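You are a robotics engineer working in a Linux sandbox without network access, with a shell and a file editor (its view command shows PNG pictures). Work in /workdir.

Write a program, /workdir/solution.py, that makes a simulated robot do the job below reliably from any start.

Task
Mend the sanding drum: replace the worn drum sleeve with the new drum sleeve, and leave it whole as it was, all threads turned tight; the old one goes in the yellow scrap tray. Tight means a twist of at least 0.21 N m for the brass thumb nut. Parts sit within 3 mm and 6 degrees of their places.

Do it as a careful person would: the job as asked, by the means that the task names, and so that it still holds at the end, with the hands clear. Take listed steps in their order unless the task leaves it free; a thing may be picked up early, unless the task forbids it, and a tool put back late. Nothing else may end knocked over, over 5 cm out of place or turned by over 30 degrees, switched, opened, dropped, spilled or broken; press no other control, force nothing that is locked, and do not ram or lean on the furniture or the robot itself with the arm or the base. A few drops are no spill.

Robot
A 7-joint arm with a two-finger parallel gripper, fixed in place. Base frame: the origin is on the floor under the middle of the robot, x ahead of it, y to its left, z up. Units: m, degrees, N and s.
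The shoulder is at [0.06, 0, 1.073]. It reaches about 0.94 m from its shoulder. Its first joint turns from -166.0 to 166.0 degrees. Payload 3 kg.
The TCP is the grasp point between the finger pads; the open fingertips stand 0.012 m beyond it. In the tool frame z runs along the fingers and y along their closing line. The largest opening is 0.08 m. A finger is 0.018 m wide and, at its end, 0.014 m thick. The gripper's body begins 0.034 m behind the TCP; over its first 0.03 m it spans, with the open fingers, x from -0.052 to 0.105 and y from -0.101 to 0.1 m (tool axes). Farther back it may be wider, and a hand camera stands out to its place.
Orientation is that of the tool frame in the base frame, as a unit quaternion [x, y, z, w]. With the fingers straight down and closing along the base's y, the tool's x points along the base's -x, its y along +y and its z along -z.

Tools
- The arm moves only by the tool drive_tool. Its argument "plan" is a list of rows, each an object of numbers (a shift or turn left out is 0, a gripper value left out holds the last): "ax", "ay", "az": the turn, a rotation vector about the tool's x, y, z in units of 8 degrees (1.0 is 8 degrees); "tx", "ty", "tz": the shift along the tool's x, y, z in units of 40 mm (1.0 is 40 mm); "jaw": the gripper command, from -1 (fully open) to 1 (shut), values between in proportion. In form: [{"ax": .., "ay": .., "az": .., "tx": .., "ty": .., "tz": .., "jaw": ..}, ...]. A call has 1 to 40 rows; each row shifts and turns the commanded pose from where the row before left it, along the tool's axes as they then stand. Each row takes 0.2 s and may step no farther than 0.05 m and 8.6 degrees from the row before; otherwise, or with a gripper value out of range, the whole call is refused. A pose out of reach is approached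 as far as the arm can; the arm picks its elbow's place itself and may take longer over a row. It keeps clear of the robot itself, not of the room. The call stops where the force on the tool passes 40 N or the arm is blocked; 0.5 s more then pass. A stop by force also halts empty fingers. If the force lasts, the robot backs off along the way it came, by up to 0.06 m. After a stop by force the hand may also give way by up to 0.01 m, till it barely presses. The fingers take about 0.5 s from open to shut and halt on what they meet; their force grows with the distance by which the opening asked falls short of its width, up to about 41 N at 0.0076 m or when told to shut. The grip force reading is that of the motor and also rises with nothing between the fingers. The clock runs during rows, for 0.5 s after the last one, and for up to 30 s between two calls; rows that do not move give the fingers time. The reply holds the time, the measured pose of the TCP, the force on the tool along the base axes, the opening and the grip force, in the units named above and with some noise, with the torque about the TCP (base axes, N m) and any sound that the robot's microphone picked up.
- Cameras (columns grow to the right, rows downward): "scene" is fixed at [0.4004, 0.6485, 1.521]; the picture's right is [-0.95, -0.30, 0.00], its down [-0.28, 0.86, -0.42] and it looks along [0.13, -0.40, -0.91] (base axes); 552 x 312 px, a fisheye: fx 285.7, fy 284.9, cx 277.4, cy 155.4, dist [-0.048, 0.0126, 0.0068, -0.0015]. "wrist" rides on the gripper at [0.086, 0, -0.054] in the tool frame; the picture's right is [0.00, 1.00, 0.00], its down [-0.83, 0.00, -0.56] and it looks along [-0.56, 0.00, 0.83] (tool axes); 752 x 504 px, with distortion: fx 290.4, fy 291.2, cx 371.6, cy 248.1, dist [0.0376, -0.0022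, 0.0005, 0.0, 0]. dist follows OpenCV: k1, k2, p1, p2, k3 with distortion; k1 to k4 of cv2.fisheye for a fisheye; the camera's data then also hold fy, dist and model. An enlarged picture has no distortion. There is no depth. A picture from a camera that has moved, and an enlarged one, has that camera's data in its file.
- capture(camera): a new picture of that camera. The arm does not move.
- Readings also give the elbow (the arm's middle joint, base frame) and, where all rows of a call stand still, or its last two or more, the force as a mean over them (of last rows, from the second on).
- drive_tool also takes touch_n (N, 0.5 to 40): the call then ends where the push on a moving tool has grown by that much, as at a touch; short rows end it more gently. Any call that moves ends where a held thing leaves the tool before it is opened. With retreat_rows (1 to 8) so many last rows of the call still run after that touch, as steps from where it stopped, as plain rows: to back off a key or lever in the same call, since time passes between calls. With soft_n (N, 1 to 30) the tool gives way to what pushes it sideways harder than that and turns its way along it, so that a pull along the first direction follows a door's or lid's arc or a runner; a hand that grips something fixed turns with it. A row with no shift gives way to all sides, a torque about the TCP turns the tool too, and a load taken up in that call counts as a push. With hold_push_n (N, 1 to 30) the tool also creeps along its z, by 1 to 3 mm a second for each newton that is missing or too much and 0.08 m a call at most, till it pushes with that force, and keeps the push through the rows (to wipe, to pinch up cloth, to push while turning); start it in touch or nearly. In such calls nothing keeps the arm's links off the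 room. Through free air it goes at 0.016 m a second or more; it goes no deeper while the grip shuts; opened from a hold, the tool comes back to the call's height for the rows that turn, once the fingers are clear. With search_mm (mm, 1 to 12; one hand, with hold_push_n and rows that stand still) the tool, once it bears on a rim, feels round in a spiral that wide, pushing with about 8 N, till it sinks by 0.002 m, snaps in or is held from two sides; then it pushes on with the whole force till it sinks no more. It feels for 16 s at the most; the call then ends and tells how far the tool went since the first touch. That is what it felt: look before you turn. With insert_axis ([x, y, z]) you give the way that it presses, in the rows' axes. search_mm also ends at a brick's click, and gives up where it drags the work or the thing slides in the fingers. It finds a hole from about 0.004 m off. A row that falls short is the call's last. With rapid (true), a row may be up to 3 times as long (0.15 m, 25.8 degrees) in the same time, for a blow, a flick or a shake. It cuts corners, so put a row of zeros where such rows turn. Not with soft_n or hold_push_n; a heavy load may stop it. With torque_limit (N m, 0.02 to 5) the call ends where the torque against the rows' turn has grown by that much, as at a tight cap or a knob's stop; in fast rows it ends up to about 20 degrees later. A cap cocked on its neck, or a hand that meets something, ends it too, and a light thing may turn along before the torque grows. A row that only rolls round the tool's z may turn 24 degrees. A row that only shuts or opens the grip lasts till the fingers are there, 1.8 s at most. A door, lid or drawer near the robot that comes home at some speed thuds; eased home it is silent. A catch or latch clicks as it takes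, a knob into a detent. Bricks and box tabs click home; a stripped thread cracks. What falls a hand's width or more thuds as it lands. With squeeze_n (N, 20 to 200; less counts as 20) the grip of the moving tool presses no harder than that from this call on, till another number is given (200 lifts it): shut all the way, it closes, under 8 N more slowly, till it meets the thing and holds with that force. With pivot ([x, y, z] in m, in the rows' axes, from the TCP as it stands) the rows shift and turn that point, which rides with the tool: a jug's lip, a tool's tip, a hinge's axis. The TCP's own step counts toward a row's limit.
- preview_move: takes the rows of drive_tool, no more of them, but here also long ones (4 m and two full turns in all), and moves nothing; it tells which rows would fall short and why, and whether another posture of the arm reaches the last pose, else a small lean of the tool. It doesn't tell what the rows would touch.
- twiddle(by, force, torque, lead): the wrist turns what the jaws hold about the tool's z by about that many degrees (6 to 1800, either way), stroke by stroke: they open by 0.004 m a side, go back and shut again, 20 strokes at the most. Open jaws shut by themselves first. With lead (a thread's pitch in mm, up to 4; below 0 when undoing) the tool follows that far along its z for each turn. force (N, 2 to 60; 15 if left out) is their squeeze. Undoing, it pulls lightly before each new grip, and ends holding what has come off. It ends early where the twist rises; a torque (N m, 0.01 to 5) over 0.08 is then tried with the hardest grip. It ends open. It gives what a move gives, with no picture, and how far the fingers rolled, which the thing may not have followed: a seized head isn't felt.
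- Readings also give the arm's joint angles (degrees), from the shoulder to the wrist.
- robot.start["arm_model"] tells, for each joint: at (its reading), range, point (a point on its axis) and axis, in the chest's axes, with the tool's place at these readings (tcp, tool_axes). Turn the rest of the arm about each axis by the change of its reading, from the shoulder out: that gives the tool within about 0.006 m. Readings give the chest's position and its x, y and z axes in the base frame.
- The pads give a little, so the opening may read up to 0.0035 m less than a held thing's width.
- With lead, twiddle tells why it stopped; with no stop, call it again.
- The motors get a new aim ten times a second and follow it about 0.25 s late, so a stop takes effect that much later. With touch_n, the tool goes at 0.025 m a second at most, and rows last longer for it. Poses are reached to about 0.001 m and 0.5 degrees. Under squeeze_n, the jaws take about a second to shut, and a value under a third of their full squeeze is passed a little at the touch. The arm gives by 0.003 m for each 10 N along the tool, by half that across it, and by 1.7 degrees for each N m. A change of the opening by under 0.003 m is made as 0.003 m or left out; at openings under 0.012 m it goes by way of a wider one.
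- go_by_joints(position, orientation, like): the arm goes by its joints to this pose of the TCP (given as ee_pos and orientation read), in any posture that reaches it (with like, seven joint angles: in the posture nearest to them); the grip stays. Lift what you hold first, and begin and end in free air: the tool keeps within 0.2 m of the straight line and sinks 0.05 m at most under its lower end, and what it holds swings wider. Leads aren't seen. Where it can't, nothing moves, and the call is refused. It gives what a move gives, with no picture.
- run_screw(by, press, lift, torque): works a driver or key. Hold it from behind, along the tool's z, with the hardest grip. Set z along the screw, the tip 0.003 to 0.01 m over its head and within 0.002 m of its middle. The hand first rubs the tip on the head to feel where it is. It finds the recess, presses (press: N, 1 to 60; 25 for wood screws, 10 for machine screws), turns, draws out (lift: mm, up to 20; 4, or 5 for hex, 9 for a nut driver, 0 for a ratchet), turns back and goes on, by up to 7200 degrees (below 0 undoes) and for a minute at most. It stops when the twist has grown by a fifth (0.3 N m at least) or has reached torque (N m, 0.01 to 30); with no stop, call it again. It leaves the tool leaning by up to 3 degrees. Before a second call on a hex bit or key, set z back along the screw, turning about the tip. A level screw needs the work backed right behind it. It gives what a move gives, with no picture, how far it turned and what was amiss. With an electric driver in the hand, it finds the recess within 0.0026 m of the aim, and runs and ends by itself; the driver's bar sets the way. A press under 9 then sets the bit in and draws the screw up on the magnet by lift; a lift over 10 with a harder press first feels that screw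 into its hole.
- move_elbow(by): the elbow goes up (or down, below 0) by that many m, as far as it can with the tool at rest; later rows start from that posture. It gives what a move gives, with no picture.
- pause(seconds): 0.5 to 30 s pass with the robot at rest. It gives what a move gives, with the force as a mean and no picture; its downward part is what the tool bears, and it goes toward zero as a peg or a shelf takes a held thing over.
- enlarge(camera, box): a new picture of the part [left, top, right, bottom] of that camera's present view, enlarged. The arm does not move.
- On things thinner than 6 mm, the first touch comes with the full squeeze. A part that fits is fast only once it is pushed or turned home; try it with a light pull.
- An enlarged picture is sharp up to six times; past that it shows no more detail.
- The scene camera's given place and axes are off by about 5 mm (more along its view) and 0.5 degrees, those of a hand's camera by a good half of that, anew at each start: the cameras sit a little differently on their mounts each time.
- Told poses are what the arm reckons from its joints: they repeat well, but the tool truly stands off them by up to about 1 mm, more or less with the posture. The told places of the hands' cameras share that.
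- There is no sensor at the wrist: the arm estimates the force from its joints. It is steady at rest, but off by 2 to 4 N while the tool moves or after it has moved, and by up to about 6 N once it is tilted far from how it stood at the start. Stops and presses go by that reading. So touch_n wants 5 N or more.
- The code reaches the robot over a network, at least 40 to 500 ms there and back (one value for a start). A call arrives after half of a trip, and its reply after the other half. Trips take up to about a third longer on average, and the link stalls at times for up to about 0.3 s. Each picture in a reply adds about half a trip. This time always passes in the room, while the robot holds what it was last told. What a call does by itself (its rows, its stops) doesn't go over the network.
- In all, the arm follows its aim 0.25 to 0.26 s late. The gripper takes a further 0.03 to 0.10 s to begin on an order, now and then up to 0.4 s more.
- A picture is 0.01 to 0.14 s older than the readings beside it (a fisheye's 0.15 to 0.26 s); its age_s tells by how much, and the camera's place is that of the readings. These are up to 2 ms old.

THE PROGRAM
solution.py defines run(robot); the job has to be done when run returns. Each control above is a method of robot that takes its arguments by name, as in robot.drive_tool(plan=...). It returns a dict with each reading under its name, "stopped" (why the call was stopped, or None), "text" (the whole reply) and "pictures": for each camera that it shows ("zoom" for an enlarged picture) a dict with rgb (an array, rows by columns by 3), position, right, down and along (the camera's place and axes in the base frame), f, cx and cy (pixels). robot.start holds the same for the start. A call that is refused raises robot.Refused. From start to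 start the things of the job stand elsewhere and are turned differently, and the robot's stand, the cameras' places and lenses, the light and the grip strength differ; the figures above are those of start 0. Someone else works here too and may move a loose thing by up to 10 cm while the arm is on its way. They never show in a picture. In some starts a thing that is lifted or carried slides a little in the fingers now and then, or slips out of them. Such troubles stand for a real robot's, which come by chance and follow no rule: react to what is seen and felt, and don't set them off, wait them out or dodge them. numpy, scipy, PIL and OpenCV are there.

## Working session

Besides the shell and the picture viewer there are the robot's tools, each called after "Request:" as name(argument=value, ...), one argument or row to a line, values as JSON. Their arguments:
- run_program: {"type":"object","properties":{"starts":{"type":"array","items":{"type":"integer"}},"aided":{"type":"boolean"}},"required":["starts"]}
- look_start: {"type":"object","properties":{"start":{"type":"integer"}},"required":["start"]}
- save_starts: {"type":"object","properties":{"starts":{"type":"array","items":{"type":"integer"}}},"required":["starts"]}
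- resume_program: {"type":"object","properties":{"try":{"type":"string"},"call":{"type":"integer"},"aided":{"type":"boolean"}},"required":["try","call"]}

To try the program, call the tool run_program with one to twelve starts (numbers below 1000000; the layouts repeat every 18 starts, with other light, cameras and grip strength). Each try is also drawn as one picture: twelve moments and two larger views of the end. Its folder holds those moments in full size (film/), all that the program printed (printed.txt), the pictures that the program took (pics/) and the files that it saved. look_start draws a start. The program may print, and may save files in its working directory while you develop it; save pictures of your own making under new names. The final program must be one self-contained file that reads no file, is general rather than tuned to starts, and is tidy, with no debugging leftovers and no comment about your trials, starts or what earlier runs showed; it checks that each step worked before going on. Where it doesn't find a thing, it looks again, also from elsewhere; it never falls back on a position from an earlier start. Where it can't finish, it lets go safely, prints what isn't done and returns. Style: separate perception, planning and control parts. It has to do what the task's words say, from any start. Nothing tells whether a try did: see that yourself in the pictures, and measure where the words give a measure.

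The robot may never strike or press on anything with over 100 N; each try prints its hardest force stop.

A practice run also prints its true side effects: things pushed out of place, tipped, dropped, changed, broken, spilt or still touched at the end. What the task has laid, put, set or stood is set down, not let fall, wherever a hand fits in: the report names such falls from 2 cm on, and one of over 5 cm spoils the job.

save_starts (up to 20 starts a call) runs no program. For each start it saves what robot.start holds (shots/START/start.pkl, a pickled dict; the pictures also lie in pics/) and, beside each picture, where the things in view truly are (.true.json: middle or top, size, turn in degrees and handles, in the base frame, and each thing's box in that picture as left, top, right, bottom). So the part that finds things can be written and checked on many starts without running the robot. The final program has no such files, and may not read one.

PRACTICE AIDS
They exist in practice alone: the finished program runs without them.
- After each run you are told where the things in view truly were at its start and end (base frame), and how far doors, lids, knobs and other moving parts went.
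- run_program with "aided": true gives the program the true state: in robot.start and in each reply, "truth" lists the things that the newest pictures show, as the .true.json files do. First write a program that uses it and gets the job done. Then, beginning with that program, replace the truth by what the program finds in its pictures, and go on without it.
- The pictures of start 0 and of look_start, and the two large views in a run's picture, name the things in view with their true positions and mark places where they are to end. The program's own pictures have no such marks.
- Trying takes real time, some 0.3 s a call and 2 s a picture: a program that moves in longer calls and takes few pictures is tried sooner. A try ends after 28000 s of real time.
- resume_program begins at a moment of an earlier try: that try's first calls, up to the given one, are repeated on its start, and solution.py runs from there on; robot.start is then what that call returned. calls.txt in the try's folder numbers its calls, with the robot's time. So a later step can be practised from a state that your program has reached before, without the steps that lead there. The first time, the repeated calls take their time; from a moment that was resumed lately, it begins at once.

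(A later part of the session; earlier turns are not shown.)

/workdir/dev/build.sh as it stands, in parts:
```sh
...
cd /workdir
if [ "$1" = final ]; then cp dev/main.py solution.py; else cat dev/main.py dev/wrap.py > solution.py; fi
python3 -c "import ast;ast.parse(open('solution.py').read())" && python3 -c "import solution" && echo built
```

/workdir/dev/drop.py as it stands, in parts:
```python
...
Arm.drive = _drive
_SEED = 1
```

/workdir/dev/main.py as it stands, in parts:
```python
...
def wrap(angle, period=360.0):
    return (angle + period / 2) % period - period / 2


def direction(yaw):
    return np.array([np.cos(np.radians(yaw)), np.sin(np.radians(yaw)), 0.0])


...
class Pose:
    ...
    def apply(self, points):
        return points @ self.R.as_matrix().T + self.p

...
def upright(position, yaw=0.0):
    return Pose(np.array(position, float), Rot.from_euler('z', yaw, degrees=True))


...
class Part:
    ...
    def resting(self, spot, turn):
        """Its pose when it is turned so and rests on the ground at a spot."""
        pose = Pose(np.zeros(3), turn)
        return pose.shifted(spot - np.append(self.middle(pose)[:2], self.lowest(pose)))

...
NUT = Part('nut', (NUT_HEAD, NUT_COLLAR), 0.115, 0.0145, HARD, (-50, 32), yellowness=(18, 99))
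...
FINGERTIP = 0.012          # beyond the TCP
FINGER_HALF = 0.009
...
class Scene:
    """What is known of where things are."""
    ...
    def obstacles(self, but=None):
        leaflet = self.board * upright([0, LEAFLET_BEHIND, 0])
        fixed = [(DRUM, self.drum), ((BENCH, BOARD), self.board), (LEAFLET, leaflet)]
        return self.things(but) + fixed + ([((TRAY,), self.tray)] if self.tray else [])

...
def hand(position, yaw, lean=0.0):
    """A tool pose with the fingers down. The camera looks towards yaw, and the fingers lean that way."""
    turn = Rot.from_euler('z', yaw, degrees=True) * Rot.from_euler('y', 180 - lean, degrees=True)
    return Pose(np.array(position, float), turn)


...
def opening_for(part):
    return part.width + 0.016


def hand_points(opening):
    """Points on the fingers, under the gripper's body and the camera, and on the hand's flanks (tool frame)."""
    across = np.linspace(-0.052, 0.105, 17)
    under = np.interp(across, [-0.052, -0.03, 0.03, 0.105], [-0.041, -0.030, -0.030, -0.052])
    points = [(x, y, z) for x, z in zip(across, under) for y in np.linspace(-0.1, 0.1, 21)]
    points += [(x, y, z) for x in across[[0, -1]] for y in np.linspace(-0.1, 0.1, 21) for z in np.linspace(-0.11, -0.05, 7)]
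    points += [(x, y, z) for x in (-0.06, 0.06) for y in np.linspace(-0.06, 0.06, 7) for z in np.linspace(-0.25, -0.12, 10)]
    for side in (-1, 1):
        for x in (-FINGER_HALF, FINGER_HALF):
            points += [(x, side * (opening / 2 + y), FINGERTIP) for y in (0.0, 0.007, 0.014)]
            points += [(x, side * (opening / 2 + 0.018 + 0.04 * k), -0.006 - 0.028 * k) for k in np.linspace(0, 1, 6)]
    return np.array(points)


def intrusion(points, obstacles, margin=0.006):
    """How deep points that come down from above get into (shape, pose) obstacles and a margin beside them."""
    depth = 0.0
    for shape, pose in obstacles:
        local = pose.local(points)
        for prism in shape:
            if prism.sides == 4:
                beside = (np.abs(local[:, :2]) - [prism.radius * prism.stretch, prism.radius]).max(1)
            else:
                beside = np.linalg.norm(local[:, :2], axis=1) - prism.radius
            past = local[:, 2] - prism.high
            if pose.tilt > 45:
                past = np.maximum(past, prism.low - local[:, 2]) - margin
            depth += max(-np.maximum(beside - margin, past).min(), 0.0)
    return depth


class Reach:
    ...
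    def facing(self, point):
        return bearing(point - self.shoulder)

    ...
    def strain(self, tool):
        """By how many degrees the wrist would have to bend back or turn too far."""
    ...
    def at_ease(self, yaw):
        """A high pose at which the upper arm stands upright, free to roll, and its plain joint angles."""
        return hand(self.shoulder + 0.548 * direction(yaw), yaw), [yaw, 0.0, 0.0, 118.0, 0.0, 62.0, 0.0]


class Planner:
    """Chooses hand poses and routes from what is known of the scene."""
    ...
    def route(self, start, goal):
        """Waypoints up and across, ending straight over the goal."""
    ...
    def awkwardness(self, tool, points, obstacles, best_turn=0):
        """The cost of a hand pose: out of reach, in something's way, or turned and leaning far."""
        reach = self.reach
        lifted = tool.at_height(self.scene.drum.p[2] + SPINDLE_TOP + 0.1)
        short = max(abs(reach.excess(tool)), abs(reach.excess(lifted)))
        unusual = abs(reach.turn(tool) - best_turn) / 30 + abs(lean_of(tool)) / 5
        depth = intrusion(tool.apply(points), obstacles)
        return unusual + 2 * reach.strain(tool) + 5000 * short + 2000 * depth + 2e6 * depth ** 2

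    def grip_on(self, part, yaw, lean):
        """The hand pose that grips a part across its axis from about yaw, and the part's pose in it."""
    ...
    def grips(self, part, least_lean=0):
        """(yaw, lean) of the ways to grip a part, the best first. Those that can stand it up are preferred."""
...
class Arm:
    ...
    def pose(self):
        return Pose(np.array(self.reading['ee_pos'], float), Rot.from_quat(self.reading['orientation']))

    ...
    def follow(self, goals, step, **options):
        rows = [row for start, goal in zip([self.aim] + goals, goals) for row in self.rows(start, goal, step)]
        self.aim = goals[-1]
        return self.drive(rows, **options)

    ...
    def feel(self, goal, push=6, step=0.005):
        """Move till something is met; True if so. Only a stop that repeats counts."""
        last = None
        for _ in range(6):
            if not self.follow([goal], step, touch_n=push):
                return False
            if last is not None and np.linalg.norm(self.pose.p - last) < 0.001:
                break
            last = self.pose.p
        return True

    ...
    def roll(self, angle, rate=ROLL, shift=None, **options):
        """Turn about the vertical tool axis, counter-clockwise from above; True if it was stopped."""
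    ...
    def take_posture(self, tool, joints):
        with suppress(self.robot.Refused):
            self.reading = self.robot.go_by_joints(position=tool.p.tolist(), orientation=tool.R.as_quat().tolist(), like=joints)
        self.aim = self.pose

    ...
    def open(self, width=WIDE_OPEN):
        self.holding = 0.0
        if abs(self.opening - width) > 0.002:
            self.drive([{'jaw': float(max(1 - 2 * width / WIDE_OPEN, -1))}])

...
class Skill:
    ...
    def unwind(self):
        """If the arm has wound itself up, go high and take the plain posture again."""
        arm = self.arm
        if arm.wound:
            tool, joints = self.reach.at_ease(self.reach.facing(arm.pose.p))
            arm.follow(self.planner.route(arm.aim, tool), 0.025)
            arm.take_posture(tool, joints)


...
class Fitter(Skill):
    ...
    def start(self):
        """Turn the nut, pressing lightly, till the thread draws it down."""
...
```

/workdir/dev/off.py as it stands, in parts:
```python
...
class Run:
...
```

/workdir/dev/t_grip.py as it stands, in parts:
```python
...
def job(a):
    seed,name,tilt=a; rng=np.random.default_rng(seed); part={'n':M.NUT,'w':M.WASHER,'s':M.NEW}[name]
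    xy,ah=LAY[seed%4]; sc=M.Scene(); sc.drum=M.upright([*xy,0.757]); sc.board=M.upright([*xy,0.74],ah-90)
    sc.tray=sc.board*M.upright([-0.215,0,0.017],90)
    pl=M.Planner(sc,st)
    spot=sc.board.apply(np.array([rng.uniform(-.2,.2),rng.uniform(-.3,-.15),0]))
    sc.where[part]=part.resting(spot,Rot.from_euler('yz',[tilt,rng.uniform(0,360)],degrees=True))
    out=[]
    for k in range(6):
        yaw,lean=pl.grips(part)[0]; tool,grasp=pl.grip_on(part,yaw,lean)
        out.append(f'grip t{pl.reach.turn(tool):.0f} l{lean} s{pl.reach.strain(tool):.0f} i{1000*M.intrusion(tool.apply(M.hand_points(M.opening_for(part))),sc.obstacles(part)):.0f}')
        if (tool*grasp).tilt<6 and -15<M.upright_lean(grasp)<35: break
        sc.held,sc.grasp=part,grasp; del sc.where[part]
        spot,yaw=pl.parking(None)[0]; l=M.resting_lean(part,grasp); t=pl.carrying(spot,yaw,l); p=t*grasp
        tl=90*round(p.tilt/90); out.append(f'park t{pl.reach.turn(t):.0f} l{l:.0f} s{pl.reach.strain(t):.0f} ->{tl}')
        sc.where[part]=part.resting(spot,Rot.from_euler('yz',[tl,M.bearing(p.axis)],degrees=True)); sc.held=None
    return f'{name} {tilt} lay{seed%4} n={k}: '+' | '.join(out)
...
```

```bash
cd /workdir && python3 - <<'E'
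s=open('dev/main.py').read()
old="""        last = None
        for _ in range(6):
            if not self.follow([goal], step, touch_n=push):"""
new="""        last = None
        for _ in range(10):
            if not self.follow([goal], step, touch_n=push):"""
assert old in s
s=s.replace(old,new)
open('dev/main.py','w').write(s)
E
sed -n 415,450p runs/030_start13/log.txt | cut -c1-200; grep -n "elbow" runs/030_*/log.txt | cut -c1-200; cat > dev/x9.py <<'E'
from off import *
st=pickle.load(open('shots/0/start.pkl','rb'))
r=Run('runs/030_start13')
print(r.fits[30]['truth']['sanding drum'])
sc=M.Scene(); d=r.fits[30]['truth']['sanding drum']
sc.drum=M.upright([*d['centre'][:2],0.757],d['yaw']); sc.board=M.upright([*d['centre'][:2],0.74],d['yaw']+90*round(M.wrap(-90-d['yaw'])/90))
pl=M.Planner(sc,st)
sc.where[M.NUT]=M.NUT.resting(np.array([0.603,0.0744,0.757]),Rot.from_euler('yz',[90,180],degrees=True))
for ch in pl.grips(M.NUT)[:10]:
    tool,g=pl.grip_on(M.NUT,*ch); print(ch, 1000*M.intrusion(tool.apply(M.hand_points(M.opening_for(M.NUT))),sc.obstacles(M.NUT)))
E
python3 dev/x9.py; python3 dev/t_grip.py | cut -c1-200
```

```text
[ 171   351.8] < remove_nut raised Trouble: the fingers met something at the nut
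[ 171   351.8] > let_go 
[ 171   351.8] > rise 
[ 172   357.0]   drive n=20   -> [0.6023 0.0742 0.9620] yaw -0.1 lean 0.5 F[0.2 -0.8 1.9] Tz -0.06 w 0.0483 g 0 j3 -79 j7 -20  
[ 173   359.1]   drive n=6   -> [0.6027 0.0746 1.0725] yaw 8.3 lean -0.1 F[1.0 -0.5 0.9] Tz -0.12 w 0.0483 g 0 j3 -94 j7 -23  
[ 174   362.9]   elbow [0.142 0.012 1.389] j [22 0 -14 118 -0 62 0] [0.6031 0.0743 1.0731] None 'clock: 362.9\nee_pos: [0.6031, 0.0743, 1.0731]\norientation: [-0.066, 0.998, -0.002, -0.002]\nwrist_for
[ 174   362.9] > remove_nut 
[ 174   362.9] > put_aside nut
[ 174   362.9] > pick nut 0
[ 174   362.9] > approach nut 0
[ 174   362.9] > choose_grip nut 0
[ 175   362.9]   preview would fall short: row 12 (row 12: joint 5 at its end (1 is at the shoulder); short by 0.064 m and 0.0 degrees; no clear posture reaches the last pose 
[ 176   362.9]   preview every row is in reach
[ 177   365.5]   drive n=3   -> [0.6026 0.0745 1.0727] yaw 0.3 lean 10.2 F[-0.2 0.4 1.7] Tz -0.02 w 0.0483 g 0 j3 -14 j7 10  
[ 178   374.4]   drive n=40 {'touch_n': 8}  -> [0.6018 0.0752 0.8782] yaw 0.4 lean 10.1 F[-1.7 0.5 2.8] Tz -0.09 w 0.0483 g 0 j3 -11 j7 4  
[ 179   377.6]   drive n=11 {'touch_n': 8}  -> [0.6013 0.0760 0.8235] yaw 0.3 lean 10.1 F[-1.3 0.8 1.5] Tz -0.10 w 0.0483 g 0 j3 -8 j7 2  
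[ 179   377.6] > see nut
[ 180   377.6]   enlarge pic#36 [260, 196, 475, 340]
[ 180   377.6]     fit NUT [0.6107 0.0745 0.7727] yaw -179.7 tilt 90.3 q 0.96 err_mm [-0.3 0.5 0.6] true yaw -90.0 tilt 90 (0.2s)
[ 180   377.6] < see = True
[ 181   379.7]   drive n=1   -> [0.6002 0.0756 0.8238] yaw 0.4 lean 10.1 F[0.4 0.2 2.0] Tz -0.09 w 0.0483 g 0 j3 -8 j7 2  
[ 182   382.6]   drive n=10 {'touch_n': 6}  -> [0.6006 0.0758 0.7768] yaw 0.3 lean 10.1 F[-0.7 -0.8 1.7] Tz -0.05 w 0.0483 g 0 j3 -5 j7 1  
[ 183   383.8]   drive n=1   -> [0.6008 0.0756 0.7740] yaw 0.4 lean 10.1 F[0.3 0.8 2.1] Tz 0.02 w 0.0483 g 0 j3 -5 j7 1  
[ 184   385.0]   drive n=1   -> [0.6018 0.0750 0.7741] yaw 0.5 lean 10.2 F[1.0 0.0 2.0] Tz -0.08 w 0.0483 g 0 j3 -6 j7 1  
[ 185   386.3]   drive n=1   -> [0.6019 0.0749 0.7730] yaw 0.3 lean 10.2 F[0.5 0.3 2.7] Tz -0.06 w 0.0483 g 0 j3 -6 j7 1  
[ 186   388.4]   drive n=1 {'squeeze_n': 20} jaw=1.00 -> [0.6026 0.0750 0.7731] yaw 0.4 lean 10.2 F[-0.3 1.0 2.6] Tz -0.11 w 0.0305 g 17 j3 -6 j7 1  
[ 186   388.4] > lift nut 
[ 187   390.0]   drive n=3 {'touch_n': 8}  -> [0.6022 0.0750 0.7847] yaw 0.5 lean 10.2 F[0.9 -1.3 -0.9] Tz -0.17 w 0.0305 g 17 j3 -7 j7 2  
[ 187   390.0] > park 
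[ 188   390.0]   preview every row is in reach
[ 188   390.0] > set_down  98.91 1
[ 189   396.9]   drive n=26   -> [0.4941 0.0684 0.7808] yaw -261.3 lean 9.8 F[-0.2 -0.7 0.6] Tz -0.11 w 0.0305 g 17 j3 -4 j7 -124  
[ 190   396.9]   enlarge pic#37 [263, 287, 478, 493]
[ 190   396.9]     fit NUT [0.4927 0.0768 0.7801] yaw -80.7 tilt 89.6 q 0.99 err_mm [-0.0 -0.0 0.2] true yaw 10.0 tilt 89 (0.4s)
[ 191   399.6]   drive n=1   -> [0.4954 0.0685 0.7743] yaw -261.0 lean 10.4 F[-0.2 0.3 -0.3] Tz -0.05 w 0.0305 g 18 j3 -3 j7 -125  
[ 192   403.0]   drive n=17 {'touch_n': 5}  -> [0.4952 0.0688 0.7559] yaw -261.0 lean 10.3 F[0.1 -0.6 1.9] Tz 0.01 w 0.0305 g 17 j3 -1 j7 -127 STOP row 12: the force on the tool changed by as much  
runs/030_start0/log.txt:646:[ 306   520.5]   drive n=10 {'hold_push_n': 9, 'search_mm': 3, 'insert_axis': [0.0008433809583765516, -0.0018126695005865696, 0.9999980014669233]}  -> [0.5338 0.5619 0.8959
runs/030_start10/log.txt:2485:[ 651  1570.8]   elbow [0.102 0.071 1.389] j [45 0 14 118 -0 62 0] [0.3370 0.4727 1.0735] None 'clock: 1570.8\nee_pos: [0.337, 0.4727, 1.0735]\norientation: [-0.496, 0.86
runs/030_start12/log.txt:528:[ 266   406.8]   drive n=10 {'hold_push_n': 9, 'search_mm': 3, 'insert_axis': [0.002737739914708104, -0.0007099325564071414, 0.9999960003799644]}  -> [0.4280 0.6670 0.8772
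runs/030_start12/log.txt:744:[ 351   547.2]   drive n=10 {'hold_push_n': 9, 'search_mm': 3, 'insert_axis': [-0.0011026505638326604, -0.009941865700763452, 0.9999499704825848]}  -> [0.4294 0.6705 0.897
runs/030_start13/log.txt:337:[ 150   298.2]   elbow [0.141 0.012 1.389] j [-52 -0 60 118 0 61 -0] [0.6029 0.0737 1.0729] None 'clock: 298.2\nee_pos: [0.6029, 0.0737, 1.0729]\norientation: [-0.07, 0.99
runs/030_start13/log.txt:353:[ 157   314.0]   elbow [0.142 0.011 1.389] j [-9 0 17 118 0 62 -0] [0.6028 0.0742 1.0730] None 'clock: 314.0\nee_pos: [0.6028, 0.0742, 1.073]\norientation: [-0.07, 0.998, 
runs/030_start13/log.txt:420:[ 174   362.9]   elbow [0.142 0.012 1.389] j [22 0 -14 118 -0 62 0] [0.6031 0.0743 1.0731] None 'clock: 362.9\nee_pos: [0.6031, 0.0743, 1.0731]\norientation: [-0.066, 0.99
runs/030_start13/log.txt:826:[ 356   747.0]   drive n=10 {'hold_push_n': 9, 'search_mm': 3, 'insert_axis': [0.00433166892357827, -0.005768886246650912, 0.9999739779593314]}  -> [0.6747 0.0693 0.8770] 
runs/030_start13/log.txt:860:[ 374   785.4]   elbow [0.141 0.014 1.389] j [-34 0 44 118 0 62 0] [0.5994 0.0960 1.0731] None 'clock: 785.4\nee_pos: [0.5994, 0.096, 1.0731]\norientation: [-0.087, 0.996,
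runs/030_start13/log.txt:873:[ 383   804.1]   drive n=10 {'hold_push_n': 9, 'search_mm': 3, 'insert_axis': [0.004109048914294406, -0.0017693128301199488, 0.9999899925744903]}  -> [0.6750 0.0699 0.8966
{'name': 'sanding drum', 'centre': [0.675, 0.07, 0.821], 'size': [0.12, 0.12, 0.129], 'yaw': -90.0, 'tilt': 0, 'foot_top_z': [0.757, 0.886]}
(np.float64(360.0), 40) 2.9298230256423614
(np.float64(360.0), 35) 4.175624145681164
(np.float64(180.0), -40) 2.9298230256423614
(np.float64(180.0), -45) 1.7720779386421888
(np.float64(180.0), -50) 0.7112000238583688
(np.float64(180.0), -35) 4.3342023988460205
(np.float64(360.0), 30) 5.500000000000046
(np.float64(180.0), -55) 0.0
(np.float64(180.0), -60) 0.0
(np.float64(360.0), 15) 5.799160977831787
n 90 lay0 n=1: grip t12 l-50 s0 i0 | park t60 l32 s0 ->0 | grip t0 l0 s0 i0
n 90 lay1 n=2: grip t-0 l0 s0 i0 | park t90 l-0 s0 ->90 | grip t90 l-35 s0 i0 | park t60 l32 s0 ->0 | grip t0 l0 s0 i0
n 90 lay2 n=1: grip t29 l30 s0 i0 | park t60 l-50 s0 ->0 | grip t0 l0 s0 i0
n 90 lay3 n=1: grip t33 l30 s0 i0 | park t90 l-50 s0 ->0 | grip t0 l0 s0 i0
n 90 lay0 n=1: grip t7 l-50 s0 i0 | park t60 l32 s0 ->0 | grip t0 l0 s0 i0
n 90 lay1 n=1: grip t-32 l15 s1 i0 | park t90 l-50 s0 ->0 | grip t0 l0 s0 i0
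n 90 lay2 n=1: grip t61 l-50 s0 i0 | park t30 l32 s0 ->0 | grip t0 l0 s0 i0
n 90 lay3 n=1: grip t48 l30 s0 i0 | park t90 l-50 s0 ->0 | grip t0 l0 s0 i0
n 90 lay0 n=1: grip t98 l-35 s0 i1 | park t60 l32 s0 ->0 | grip t0 l0 s0 i0
n 90 lay1 n=2: grip t5 l0 s0 i0 | park t90 l0 s0 ->90 | grip t90 l25 s0 i0 | park t90 l-50 s0 ->0 | grip t0 l0 s0 i0
n 90 lay2 n=1: grip t68 l15 s0 i0 | park t60 l-50 s0 ->0 | grip t0 l0 s0 i0
n 90 lay3 n=1: grip t-36 l20 s0 i0 | park t90 l-50 s0 ->0 | grip t0 l0 s0 i0
n 180 lay0 n=2: grip t90 l30 s0 i0 | park t89 l-50 s0 ->90 | grip t90 l25 s0 i0 | park t90 l-50 s0 ->0 | grip t0 l0 s0 i0
n 180 lay1 n=2: grip t30 l30 s0 i0 | park t89 l-50 s0 ->90 | grip t90 l25 s0 i0 | park t90 l-50 s0 ->0 | grip t0 l0 s0 i0
n 180 lay2 n=2: grip t30 l30 s0 i0 | park t89 l-50 s0 ->90 | grip t90 l15 s0 i0 | park t60 l-50 s0 ->0 | grip t0 l0 s0 i0
n 180 lay3 n=2: grip t0 l30 s0 i0 | park t89 l-50 s0 ->90 | grip t90 l25 s0 i0 | park t90 l-50 s0 ->0 | grip t0 l0 s0 i0
n 180 lay0 n=2: grip t60 l30 s0 i0 | park t89 l-50 s0 ->90 | grip t90 l25 s0 i0 | park t90 l-50 s0 ->0 | grip t0 l0 s0 i0
n 180 lay1 n=2: grip t45 l30 s0 i0 | park t89 l-50 s0 ->90 | grip t90 l25 s0 i0 | park t90 l-50 s0 ->0 | grip t0 l0 s0 i0
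n 180 lay2 n=2: grip t45 l30 s0 i0 | park t89 l-50 s0 ->90 | grip t90 l15 s0 i0 | park t60 l-50 s0 ->0 | grip t0 l0 s0 i0
n 180 lay3 n=2: grip t0 l30 s0 i0 | park t89 l-50 s0 ->90 | grip t90 l25 s0 i0 | park t90 l-50 s0 ->0 | grip t0 l0 s0 i0
n 180 lay0 n=2: grip t30 l30 s0 i0 | park t89 l-50 s0 ->90 | grip t90 l25 s0 i0 | park t90 l-50 s0 ->0 | grip t0 l0 s0 i0
n 180 lay1 n=2: grip t75 l30 s0 i0 | park t89 l-50 s0 ->90 | grip t90 l25 s0 i0 | park t90 l-50 s0 ->0 | grip t0 l0 s0 i0
n 180 lay2 n=2: grip t75 l30 s0 i0 | park t89 l-50 s0 ->90 | grip t90 l15 s0 i0 | park t60 l-50 s0 ->0 | grip t0 l0 s0 i0
n 180 lay3 n=2: grip t0 l30 s0 i0 | park t89 l-50 s0 ->90 | grip t90 l25 s0 i0 | park t90 l-50 s0 ->0 | grip t0 l0 s0 i0
w 90 lay0 n=1: grip t12 l-55 s0 i0 | park t60 l32 s0 ->0 | grip t0 l0 s0 i0
w 90 lay1 n=1: grip t-0 l25 s0 i0 | park t90 l-50 s0 ->0 | grip t0 l0 s0 i0
w 90 lay2 n=1: grip t29 l30 s0 i0 | park t60 l-50 s0 ->0 | grip t0 l0 s0 i0
w 90 lay3 n=1: grip t33 l35 s0 i0 | park t90 l-50 s0 ->0 | grip t0 l0 s0 i0
w 90 lay0 n=1: grip t7 l15 s0 i0 | park t90 l-50 s0 ->0 | grip t0 l0 s0 i0
w 90 lay1 n=1: grip t-32 l15 s0 i0 | park t90 l-50 s0 ->0 | grip t0 l0 s0 i0
w 90 lay2 n=1: grip t61 l35 s0 i0 | park t60 l-50 s0 ->0 | grip t0 l0 s0 i0
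w 90 lay3 n=1: grip t48 l35 s0 i0 | park t90 l-50 s0 ->0 | grip t0 l0 s0 i0
w 90 lay0 n=1: grip t98 l-45 s0 i1 | park t60 l32 s0 ->0 | grip t0 l0 s0 i0
w 90 lay1 n=1: grip t5 l10 s0 i0 | park t90 l-50 s0 ->0 | grip t0 l0 s0 i0
w 90 lay2 n=1: grip t68 l15 s0 i0 | park t60 l-50 s0 ->0 | grip t0 l0 s0 i0
w 90 lay3 n=1: grip t-36 l20 s0 i0 | park t90 l-50 s0 ->0 | grip t0 l0 s0 i0
s 90 lay0 n=1: grip t11 l-40 s0 i0 | park t60 l50 s0 ->0 | grip t0 l0 s0 i0
s 90 lay1 n=2: grip t-0 l0 s0 i0 | park t86 l-0 s0 ->90 | grip t-86 l-40 s0 i0 | park t60 l50 s0 ->0 | grip t0 l0 s0 i0
s 90 lay2 n=1: grip t27 l-40 s0 i0 | park t60 l50 s0 ->0 | grip t0 l0 s0 i0
s 90 lay3 n=1: grip t31 l-40 s0 i0 | park t60 l50 s0 ->0 | grip t0 l0 s0 i0
s 90 lay0 n=1: grip t6 l-40 s0 i0 | park t60 l50 s0 ->0 | grip t0 l0 s0 i0
s 90 lay1 n=1: grip t-30 l-40 s0 i0 | park t60 l50 s0 ->0 | grip t0 l0 s0 i0
s 90 lay2 n=1: grip t57 l-40 s0 i0 | park t60 l50 s0 ->0 | grip t0 l0 s0 i0
s 90 lay3 n=1: grip t51 l35 s0 i0 | park t0 l-50 s0 ->0 | grip t0 l0 s0 i0
s 90 lay0 n=1: grip t94 l-40 s0 i0 | park t60 l50 s0 ->0 | grip t0 l0 s0 i0
s 90 lay1 n=1: grip t5 l-40 s0 i0 | park t60 l50 s0 ->0 | grip t0 l0 s0 i0
s 90 lay2 n=1: grip t64 l-40 s0 i0 | park t60 l50 s0 ->0 | grip t0 l0 s0 i0
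s 90 lay3 n=1: grip t-34 l-40 s0 i0 | park t60 l50 s0 ->0 | grip t0 l0 s0 i0
```

```bash
cd /workdir && python3 - <<'E'
s=open('dev/main.py').read()
old="""        depth = intrusion(tool.apply(points), obstacles)
        return unusual + 2 * reach.strain(tool) + 5000 * short + 2000 * depth + 2e6 * depth ** 2
"""
new="""        brushing, hitting = (intrusion(tool.apply(points), obstacles, margin) for margin in (0.006, 0.0))
        return unusual + 2 * reach.strain(tool) + 5000 * (short + brushing + 5 * hitting)
"""
assert old in s
s=s.replace(old,new)
s=s.replace("def intrusion(points, obstacles, margin=0.006):","def intrusion(points, obstacles, margin):")
old="""        for x in (-FINGER_HALF, FINGER_HALF):
            points += [(x, side * (opening / 2 + y), FINGERTIP) for y in (0.0, 0.007, 0.014)]"""
new="""        for x in np.linspace(-FINGER_HALF, FINGER_HALF, 5):
            points += [(x, side * (opening / 2 + y), FINGERTIP) for y in (0.0, 0.007, 0.014)]"""
assert old in s
s=s.replace(old,new)
open('dev/main.py','w').write(s)
E
sed -i 's/sc.obstacles(M.NUT)))/sc.obstacles(M.NUT),0.006), 1000*M.intrusion(tool.apply(M.hand_points(M.opening_for(M.NUT))),sc.obstacles(M.NUT),0.0))/' dev/x9.py; sed -i 's/sc.obstacles(part)):.0f}/sc.obstacles(part),0.006):.0f}/' dev/t_grip.py; python3 dev/x9.py; time python3 dev/t_grip.py | cut -c1-200 | awk '{print $1,$2,$4}' | sort | uniq -c; sed -n 912,925p dev/main.py
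```

```text
{'name': 'sanding drum', 'centre': [0.675, 0.07, 0.821], 'size': [0.12, 0.12, 0.129], 'yaw': -90.0, 'tilt': 0, 'foot_top_z': [0.757, 0.886]}
(np.float64(360.0), 15) 5.799160977831787 0.0
(np.float64(360.0), 20) 6.561475306981203 0.5614753069812031
(np.float64(360.0), 10) 7.192770067486729 0.0
(np.float64(360.0), 30) 5.500000000000046 1.7942286340599314
(np.float64(360.0), 5) 10.336575037598823 0.32495384180131204
(np.float64(360.0), 35) 4.56910143551298 2.255285634813427
(np.float64(180.0), -35) 4.727679688677838 2.255285634813427
(np.float64(180.0), -50) 4.15840001789379 0.7112000238583688
(np.float64(180.0), -55) 3.8298245314677977 0.4109184950475478
(np.float64(180.0), -60) 4.392304845413254 0.6423048454132287
     12 n 180 n=2:
     10 n 90 n=1:
      2 n 90 n=2:
     11 s 90 n=1:
      1 s 90 n=2:
     12 w 90 n=1:
    def route(self, start, goal):
        """Waypoints up and across, ending straight over the goal."""
        if apart(start.p, goal.p) < 0.02 and (start.R.inv() * goal.R).magnitude() < 0.25:
            height = max(start.p[2], goal.p[2])
            return [start.at_height(height), goal.at_height(height)]
        height = self.safe_height(start, goal)
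        start, goal = start.at_height(max(height, start.p[2])), goal.at_height(max(height, goal.p[2]))
        reach = self.reach
        turn = reach.turn(goal) - reach.turn(start) + reach.facing(goal.p) - reach.facing(start.p)
        between = [hand(start.p + k * (goal.p - start.p), start.yaw + k * turn, (1 - k) * lean_of(start) + k * lean_of(goal))
                   for k in np.linspace(0, 1, int(abs(turn) / 60) + 2)[1:-1]]
        return [reach.within(pose) for pose in [start] + between + [goal]]

    def awkwardness(self, tool, points, obstacles, best_turn=0):
real	0m47.701s
user	1m31.701s
sys	0m0.128s
```

```bash
cd /workdir && python3 - <<'E'
s=open('dev/main.py').read()
old='''        """A high pose at which the upper arm stands upright, free to roll, and its plain joint angles."""
        return hand(self.shoulder + 0.548 * direction(yaw), yaw), [yaw, 0.0, 0.0, 118.0, 0.0, 62.0, 0.0]
'''
new='''        """Two high poses with their plain joint angles. At the first the upper arm stands upright, free to roll."""
        return [(hand(self.shoulder + out * direction(yaw), yaw), [yaw, shoulder, 0.0, 118.0 - shoulder, 0.0, 62.0, 0.0])
                for out, shoulder in ((0.548, 0.0), (0.46, -16.0))]
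'''
assert old in s
s=s.replace(old,new)
old='''            tool, joints = self.reach.at_ease(self.reach.facing(arm.pose.p))
            arm.follow(self.planner.route(arm.aim, tool), 0.025)
            arm.take_posture(tool, joints)
'''
new='''            postures = self.reach.at_ease(self.reach.facing(arm.pose.p))
            arm.follow(self.planner.route(arm.aim, postures[0][0]), 0.025)
            for tool, joints in postures:
                arm.take_posture(tool, joints)
'''
assert old in s
s=s.replace(old,new)
open('dev/main.py','w').write(s)
E
cp dev/main.py dev/main_v31.py; sed -i 's/^_SEED = 1/_SEED = 2/' dev/drop.py; cat dev/main.py dev/wrap.py dev/drop.py > solution.py; python3 -c "import ast;ast.parse(open('solution.py').read())"
```

```text
(no output)
```

Request:
run_program(
  starts=[13,10,2,6,7,11],
  aided=true,
)

```text
start 13: the program ran to its end; ended at 1252 s after 561 calls; force stops 0; side effects: drum worn was dropped, not set down; drum nut was dropped, not set down; drum washer was dropped, not set down; picture: runs/031_start13/film.png
truly, at the start (base frame, m): new drum sleeve middle [0.656, -0.033, 0.794], turned -175.0 degrees; clamp washer middle [0.675, 0.07, 0.867], turned -90.0 degrees; brass thumb nut middle [0.675, 0.07, 0.88], turned -90.0 degrees; worn drum sleeve middle [0.675, 0.07, 0.825], turned -90.0 degrees; yellow scrap tray top [0.675, 0.285, 0.761], turned -90.0 degrees
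truly, at the end (base frame, m): new drum sleeve middle [0.676, 0.07, 0.825], turned 157.0 degrees; clamp washer middle [0.676, 0.07, 0.867], turned 105.0 degrees; brass thumb nut middle [0.675, 0.07, 0.88], turned 150.0 degrees; worn drum sleeve middle [0.696, 0.298, 0.798], turned -71.0 degrees; yellow scrap tray top [0.675, 0.285, 0.761], turned -90.0 degrees; sanding drum middle [0.675, 0.07, 0.821], turned -90.0 degrees; sanding drum kit board middle [0.675, 0.07, 0.748], turned -90.0 degrees; yellow scrap tray middle [0.675, 0.285, 0.774], turned -90.0 degrees
find and measure the drum
find the tray and the new sleeve
take the nut off
  DROP nut at row 5 of 15
  trouble: the part has slipped out of the fingers
  DROP nut at row 10 of 16
  trouble: the part has slipped out of the fingers
take the washer off
  trouble: the part has slipped out of the fingers
  DROP washer at row 13 of 17
  trouble: the part has slipped out of the fingers
put the worn sleeve in the scrap tray
  DROP worn sleeve at row 1 of 9
  trouble: the part has slipped out of the fingers
fit the new sleeve
  DROP new sleeve at row 4 of 12
  trouble: the part has slipped out of the fingers
  trouble: the part has slipped out of the fingers
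fit the washer
  DROP washer at row 7 of 18
  trouble: the part has slipped out of the fingers
  trouble: the part has slipped out of the fingers
screw the nut on tight
check the result
Done: the new sleeve is on, the nut is tight and the worn sleeve is in the scrap tray.
calls 561 pics 150 clock 1250.5

start 10: the program ran to its end; ended at 701 s after 502 calls; force stops 0; side effects: none; picture: runs/031_start10/film.png
truly, at the start (base frame, m): new drum sleeve middle [0.492, 0.469, 0.794], turned -68.0 degrees; clamp washer middle [0.393, 0.562, 0.867], turned -45.0 degrees; brass thumb nut middle [0.393, 0.562, 0.88], turned -45.0 degrees; worn drum sleeve middle [0.393, 0.562, 0.825], turned -45.0 degrees; yellow scrap tray top [0.241, 0.714, 0.761], turned -45.0 degrees; sanding drum middle [0.393, 0.562, 0.821], turned -45.0 degrees; sanding drum kit board middle [0.393, 0.562, 0.748], turned -45.0 degrees; yellow scrap tray middle [0.241, 0.714, 0.774], turned -45.0 degrees
truly, at the end (base frame, m): new drum sleeve middle [0.391, 0.561, 0.825], turned -122.0 degrees; clamp washer middle [0.391, 0.562, 0.867], turned -50.0 degrees; brass thumb nut middle [0.391, 0.561, 0.88], turned -15.0 degrees; worn drum sleeve middle [0.239, 0.713, 0.798], turned -160.0 degrees; yellow scrap tray top [0.241, 0.714, 0.761], turned -45.0 degrees; sanding drum middle [0.391, 0.561, 0.821], turned -43.0 degrees; sanding drum kit board middle [0.393, 0.562, 0.748], turned -45.0 degrees; yellow scrap tray middle [0.241, 0.714, 0.774], turned -45.0 degrees
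find and measure the drum
find the tray and the new sleeve
take the nut off
  DROP nut at row 2 of 15
  trouble: the part has slipped out of the fingers
  DROP nut at row 5 of 17
  trouble: the part has slipped out of the fingers
take the washer off
  DROP washer at row 15 of 17
  trouble: the part has slipped out of the fingers
put the worn sleeve in the scrap tray
  DROP worn sleeve at row 3 of 12
  trouble: the part has slipped out of the fingers
fit the new sleeve
  DROP new sleeve at row 9 of 13
  trouble: the part has slipped out of the fingers
  trouble: the part has slipped out of the fingers
fit the washer
  DROP washer at row 7 of 18
  trouble: the part has slipped out of the fingers
screw the nut on tight
check the result
Done: the new sleeve is on, the nut is tight and the worn sleeve is in the scrap tray.
calls 502 pics 112 clock 700.4

start 2: the program ran to its end; ended at 566 s after 430 calls; force stops 0; side effects: none; picture: runs/031_start2/film.png
truly, at the start (base frame, m): new drum sleeve middle [0.606, 0.52, 0.794], turned -104.0 degrees; clamp washer middle [0.392, 0.633, 0.867], turned -45.0 degrees; brass thumb nut middle [0.392, 0.633, 0.88], turned -45.0 degrees; worn drum sleeve middle [0.392, 0.633, 0.825], turned -45.0 degrees; yellow scrap tray top [0.24, 0.785, 0.761], turned -45.0 degrees
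truly, at the end (base frame, m): new drum sleeve middle [0.393, 0.632, 0.825], turned -89.0 degrees; clamp washer middle [0.393, 0.633, 0.867], turned -45.0 degrees; brass thumb nut middle [0.393, 0.632, 0.88], turned 29.0 degrees; worn drum sleeve middle [0.24, 0.783, 0.798], turned -30.0 degrees; yellow scrap tray top [0.24, 0.785, 0.761], turned -45.0 degrees; sanding drum middle [0.393, 0.632, 0.821], turned -45.0 degrees; sanding drum kit board middle [0.392, 0.633, 0.748], turned -45.0 degrees; yellow scrap tray middle [0.24, 0.785, 0.774], turned -45.0 degrees
find and measure the drum
find the tray and the new sleeve
take the nut off
  DROP nut at row 13 of 15
  trouble: the part has slipped out of the fingers
take the washer off
put the worn sleeve in the scrap tray
  DROP worn sleeve at row 3 of 15
  trouble: the part has slipped out of the fingers
fit the new sleeve
fit the washer
screw the nut on tight
  DROP nut at row 7 of 16
  trouble: the part has slipped out of the fingers
check the result
Done: the new sleeve is on, the nut is tight and the worn sleeve is in the scrap tray.
calls 430 pics 95 clock 566.1

start 6: the program ran to its end; ended at 705 s after 456 calls; force stops 0; side effects: none; picture: runs/031_start6/film.png
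truly, at the start (base frame, m): new drum sleeve middle [0.613, 0.424, 0.794], turned -131.0 degrees; clamp washer middle [0.392, 0.562, 0.867], turned -45.0 degrees; brass thumb nut middle [0.392, 0.562, 0.88], turned -45.0 degrees; worn drum sleeve middle [0.392, 0.562, 0.825], turned -45.0 degrees; yellow scrap tray top [0.24, 0.714, 0.761], turned -45.0 degrees; sanding drum middle [0.392, 0.562, 0.821], turned -45.0 degrees
truly, at the end (base frame, m): new drum sleeve middle [0.392, 0.562, 0.825], turned -108.0 degrees; clamp washer middle [0.392, 0.563, 0.867], turned -50.0 degrees; brass thumb nut middle [0.392, 0.562, 0.88], turned -14.0 degrees; worn drum sleeve middle [0.24, 0.715, 0.798], turned -28.0 degrees; yellow scrap tray top [0.24, 0.714, 0.761], turned -45.0 degrees; sanding drum middle [0.392, 0.562, 0.821], turned -45.0 degrees; sanding drum kit board middle [0.392, 0.562, 0.748], turned -45.0 degrees; yellow scrap tray middle [0.24, 0.714, 0.774], turned -45.0 degrees
find and measure the drum
find the tray and the new sleeve
take the nut off
take the washer off
  DROP washer at row 3 of 8
  trouble: the part has slipped out of the fingers
put the worn sleeve in the scrap tray
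fit the new sleeve
  DROP new sleeve at row 9 of 18
  trouble: the part has slipped out of the fingers
fit the washer
  DROP washer at row 13 of 18
  trouble: the part has slipped out of the fingers
screw the nut on tight
  DROP nut at row 3 of 5
  trouble: the part has slipped out of the fingers
check the result
Done: the new sleeve is on, the nut is tight and the worn sleeve is in the scrap tray.
calls 456 pics 100 clock 704.3

start 7: the program ran to its end; ended at 1004 s after 584 calls; force stops 0; side effects: none; picture: runs/031_start7/film.png
truly, at the start (base frame, m): new drum sleeve middle [0.587, 0.46, 0.794], turned 82.0 degrees; clamp washer middle [0.499, 0.598, 0.867], turned -45.0 degrees; brass thumb nut middle [0.499, 0.598, 0.88], turned -45.0 degrees; worn drum sleeve middle [0.499, 0.598, 0.825], turned -45.0 degrees; yellow scrap tray top [0.346, 0.75, 0.761], turned -45.0 degrees; sanding drum middle [0.499, 0.598, 0.821], turned -45.0 degrees
truly, at the end (base frame, m): new drum sleeve middle [0.498, 0.597, 0.825], turned 95.0 degrees; clamp washer middle [0.498, 0.598, 0.867], turned -17.0 degrees; brass thumb nut middle [0.498, 0.598, 0.88], turned 150.0 degrees; worn drum sleeve middle [0.345, 0.747, 0.798], turned 30.0 degrees; yellow scrap tray top [0.346, 0.75, 0.761], turned -45.0 degrees; sanding drum middle [0.498, 0.598, 0.821], turned -45.0 degrees; sanding drum kit board middle [0.499, 0.598, 0.748], turned -45.0 degrees; yellow scrap tray middle [0.346, 0.75, 0.774], turned -45.0 degrees
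find and measure the drum
find the tray and the new sleeve
take the nut off
take the washer off
  DROP washer at row 7 of 17
  trouble: the part has slipped out of the fingers
put the worn sleeve in the scrap tray
  DROP worn sleeve at row 5 of 11
  trouble: the part has slipped out of the fingers
fit the new sleeve
  DROP new sleeve at row 2 of 5
  trouble: the part has slipped out of the fingers
fit the washer
  DROP washer at row 8 of 11
  trouble: the part has slipped out of the fingers
screw the nut on tight
  DROP nut at row 14 of 16
  trouble: the part has slipped out of the fingers
  DROP nut at row 2 of 4
  trouble: the part has slipped out of the fingers
  trouble: the nut is the wrong way up
  trouble: the nut is the wrong way up
  trouble: the nut is the wrong way up
  trouble: the nut is the wrong way up
  trouble: the nut is the wrong way up
check the result
Done: the new sleeve is on, the nut is tight and the worn sleeve is in the scrap tray.
calls 584 pics 121 clock 1003.6

start 11: the program ran to its end; ended at 863 s after 525 calls; force stops 1, the hardest at 40 N; side effects: drum worn was dropped, not set down; picture: runs/031_start11/film.png
truly, at the start (base frame, m): new drum sleeve middle [0.693, 0.414, 0.794], turned 6.0 degrees; clamp washer middle [0.463, 0.562, 0.867], turned -45.0 degrees; brass thumb nut middle [0.463, 0.562, 0.88], turned -45.0 degrees; worn drum sleeve middle [0.463, 0.562, 0.825], turned -45.0 degrees; yellow scrap tray top [0.311, 0.714, 0.761], turned -45.0 degrees; sanding drum middle [0.463, 0.562, 0.821], turned -45.0 degrees; yellow scrap tray middle [0.311, 0.714, 0.774], turned -45.0 degrees
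truly, at the end (base frame, m): new drum sleeve middle [0.464, 0.562, 0.825], turned 27.0 degrees; clamp washer middle [0.464, 0.561, 0.867], turned -56.0 degrees; brass thumb nut middle [0.463, 0.562, 0.88], turned 110.0 degrees; worn drum sleeve middle [0.311, 0.713, 0.798], turned -37.0 degrees; yellow scrap tray top [0.311, 0.714, 0.761], turned -45.0 degrees; sanding drum middle [0.463, 0.562, 0.821], turned -45.0 degrees; sanding drum kit board middle [0.463, 0.562, 0.748], turned -45.0 degrees; yellow scrap tray middle [0.311, 0.714, 0.774], turned -45.0 degrees
find and measure the drum
find the tray and the new sleeve
take the nut off
  DROP nut at row 2 of 15
  trouble: the part has slipped out of the fingers
  trouble: the arm was stopped: stopped in row 1: the force on the tool passed its limit at 40 N (the readings are from after the stop); the commanded pose is now the measured one
  DROP nut at row 33 of 35
  trouble: the part has slipped out of the fingers
take the washer off
  DROP washer at row 2 of 7
  trouble: the part has slipped out of the fingers
  DROP washer at row 5 of 16
  trouble: the part has slipped out of the fingers
put the worn sleeve in the scrap tray
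  DROP worn sleeve at row 9 of 11
  trouble: the part has slipped out of the fingers
fit the new sleeve
fit the washer
screw the nut on tight
check the result
Done: the new sleeve is on, the nut is tight and the worn sleeve is in the scrap tray.
calls 525 pics 116 clock 862.8
```

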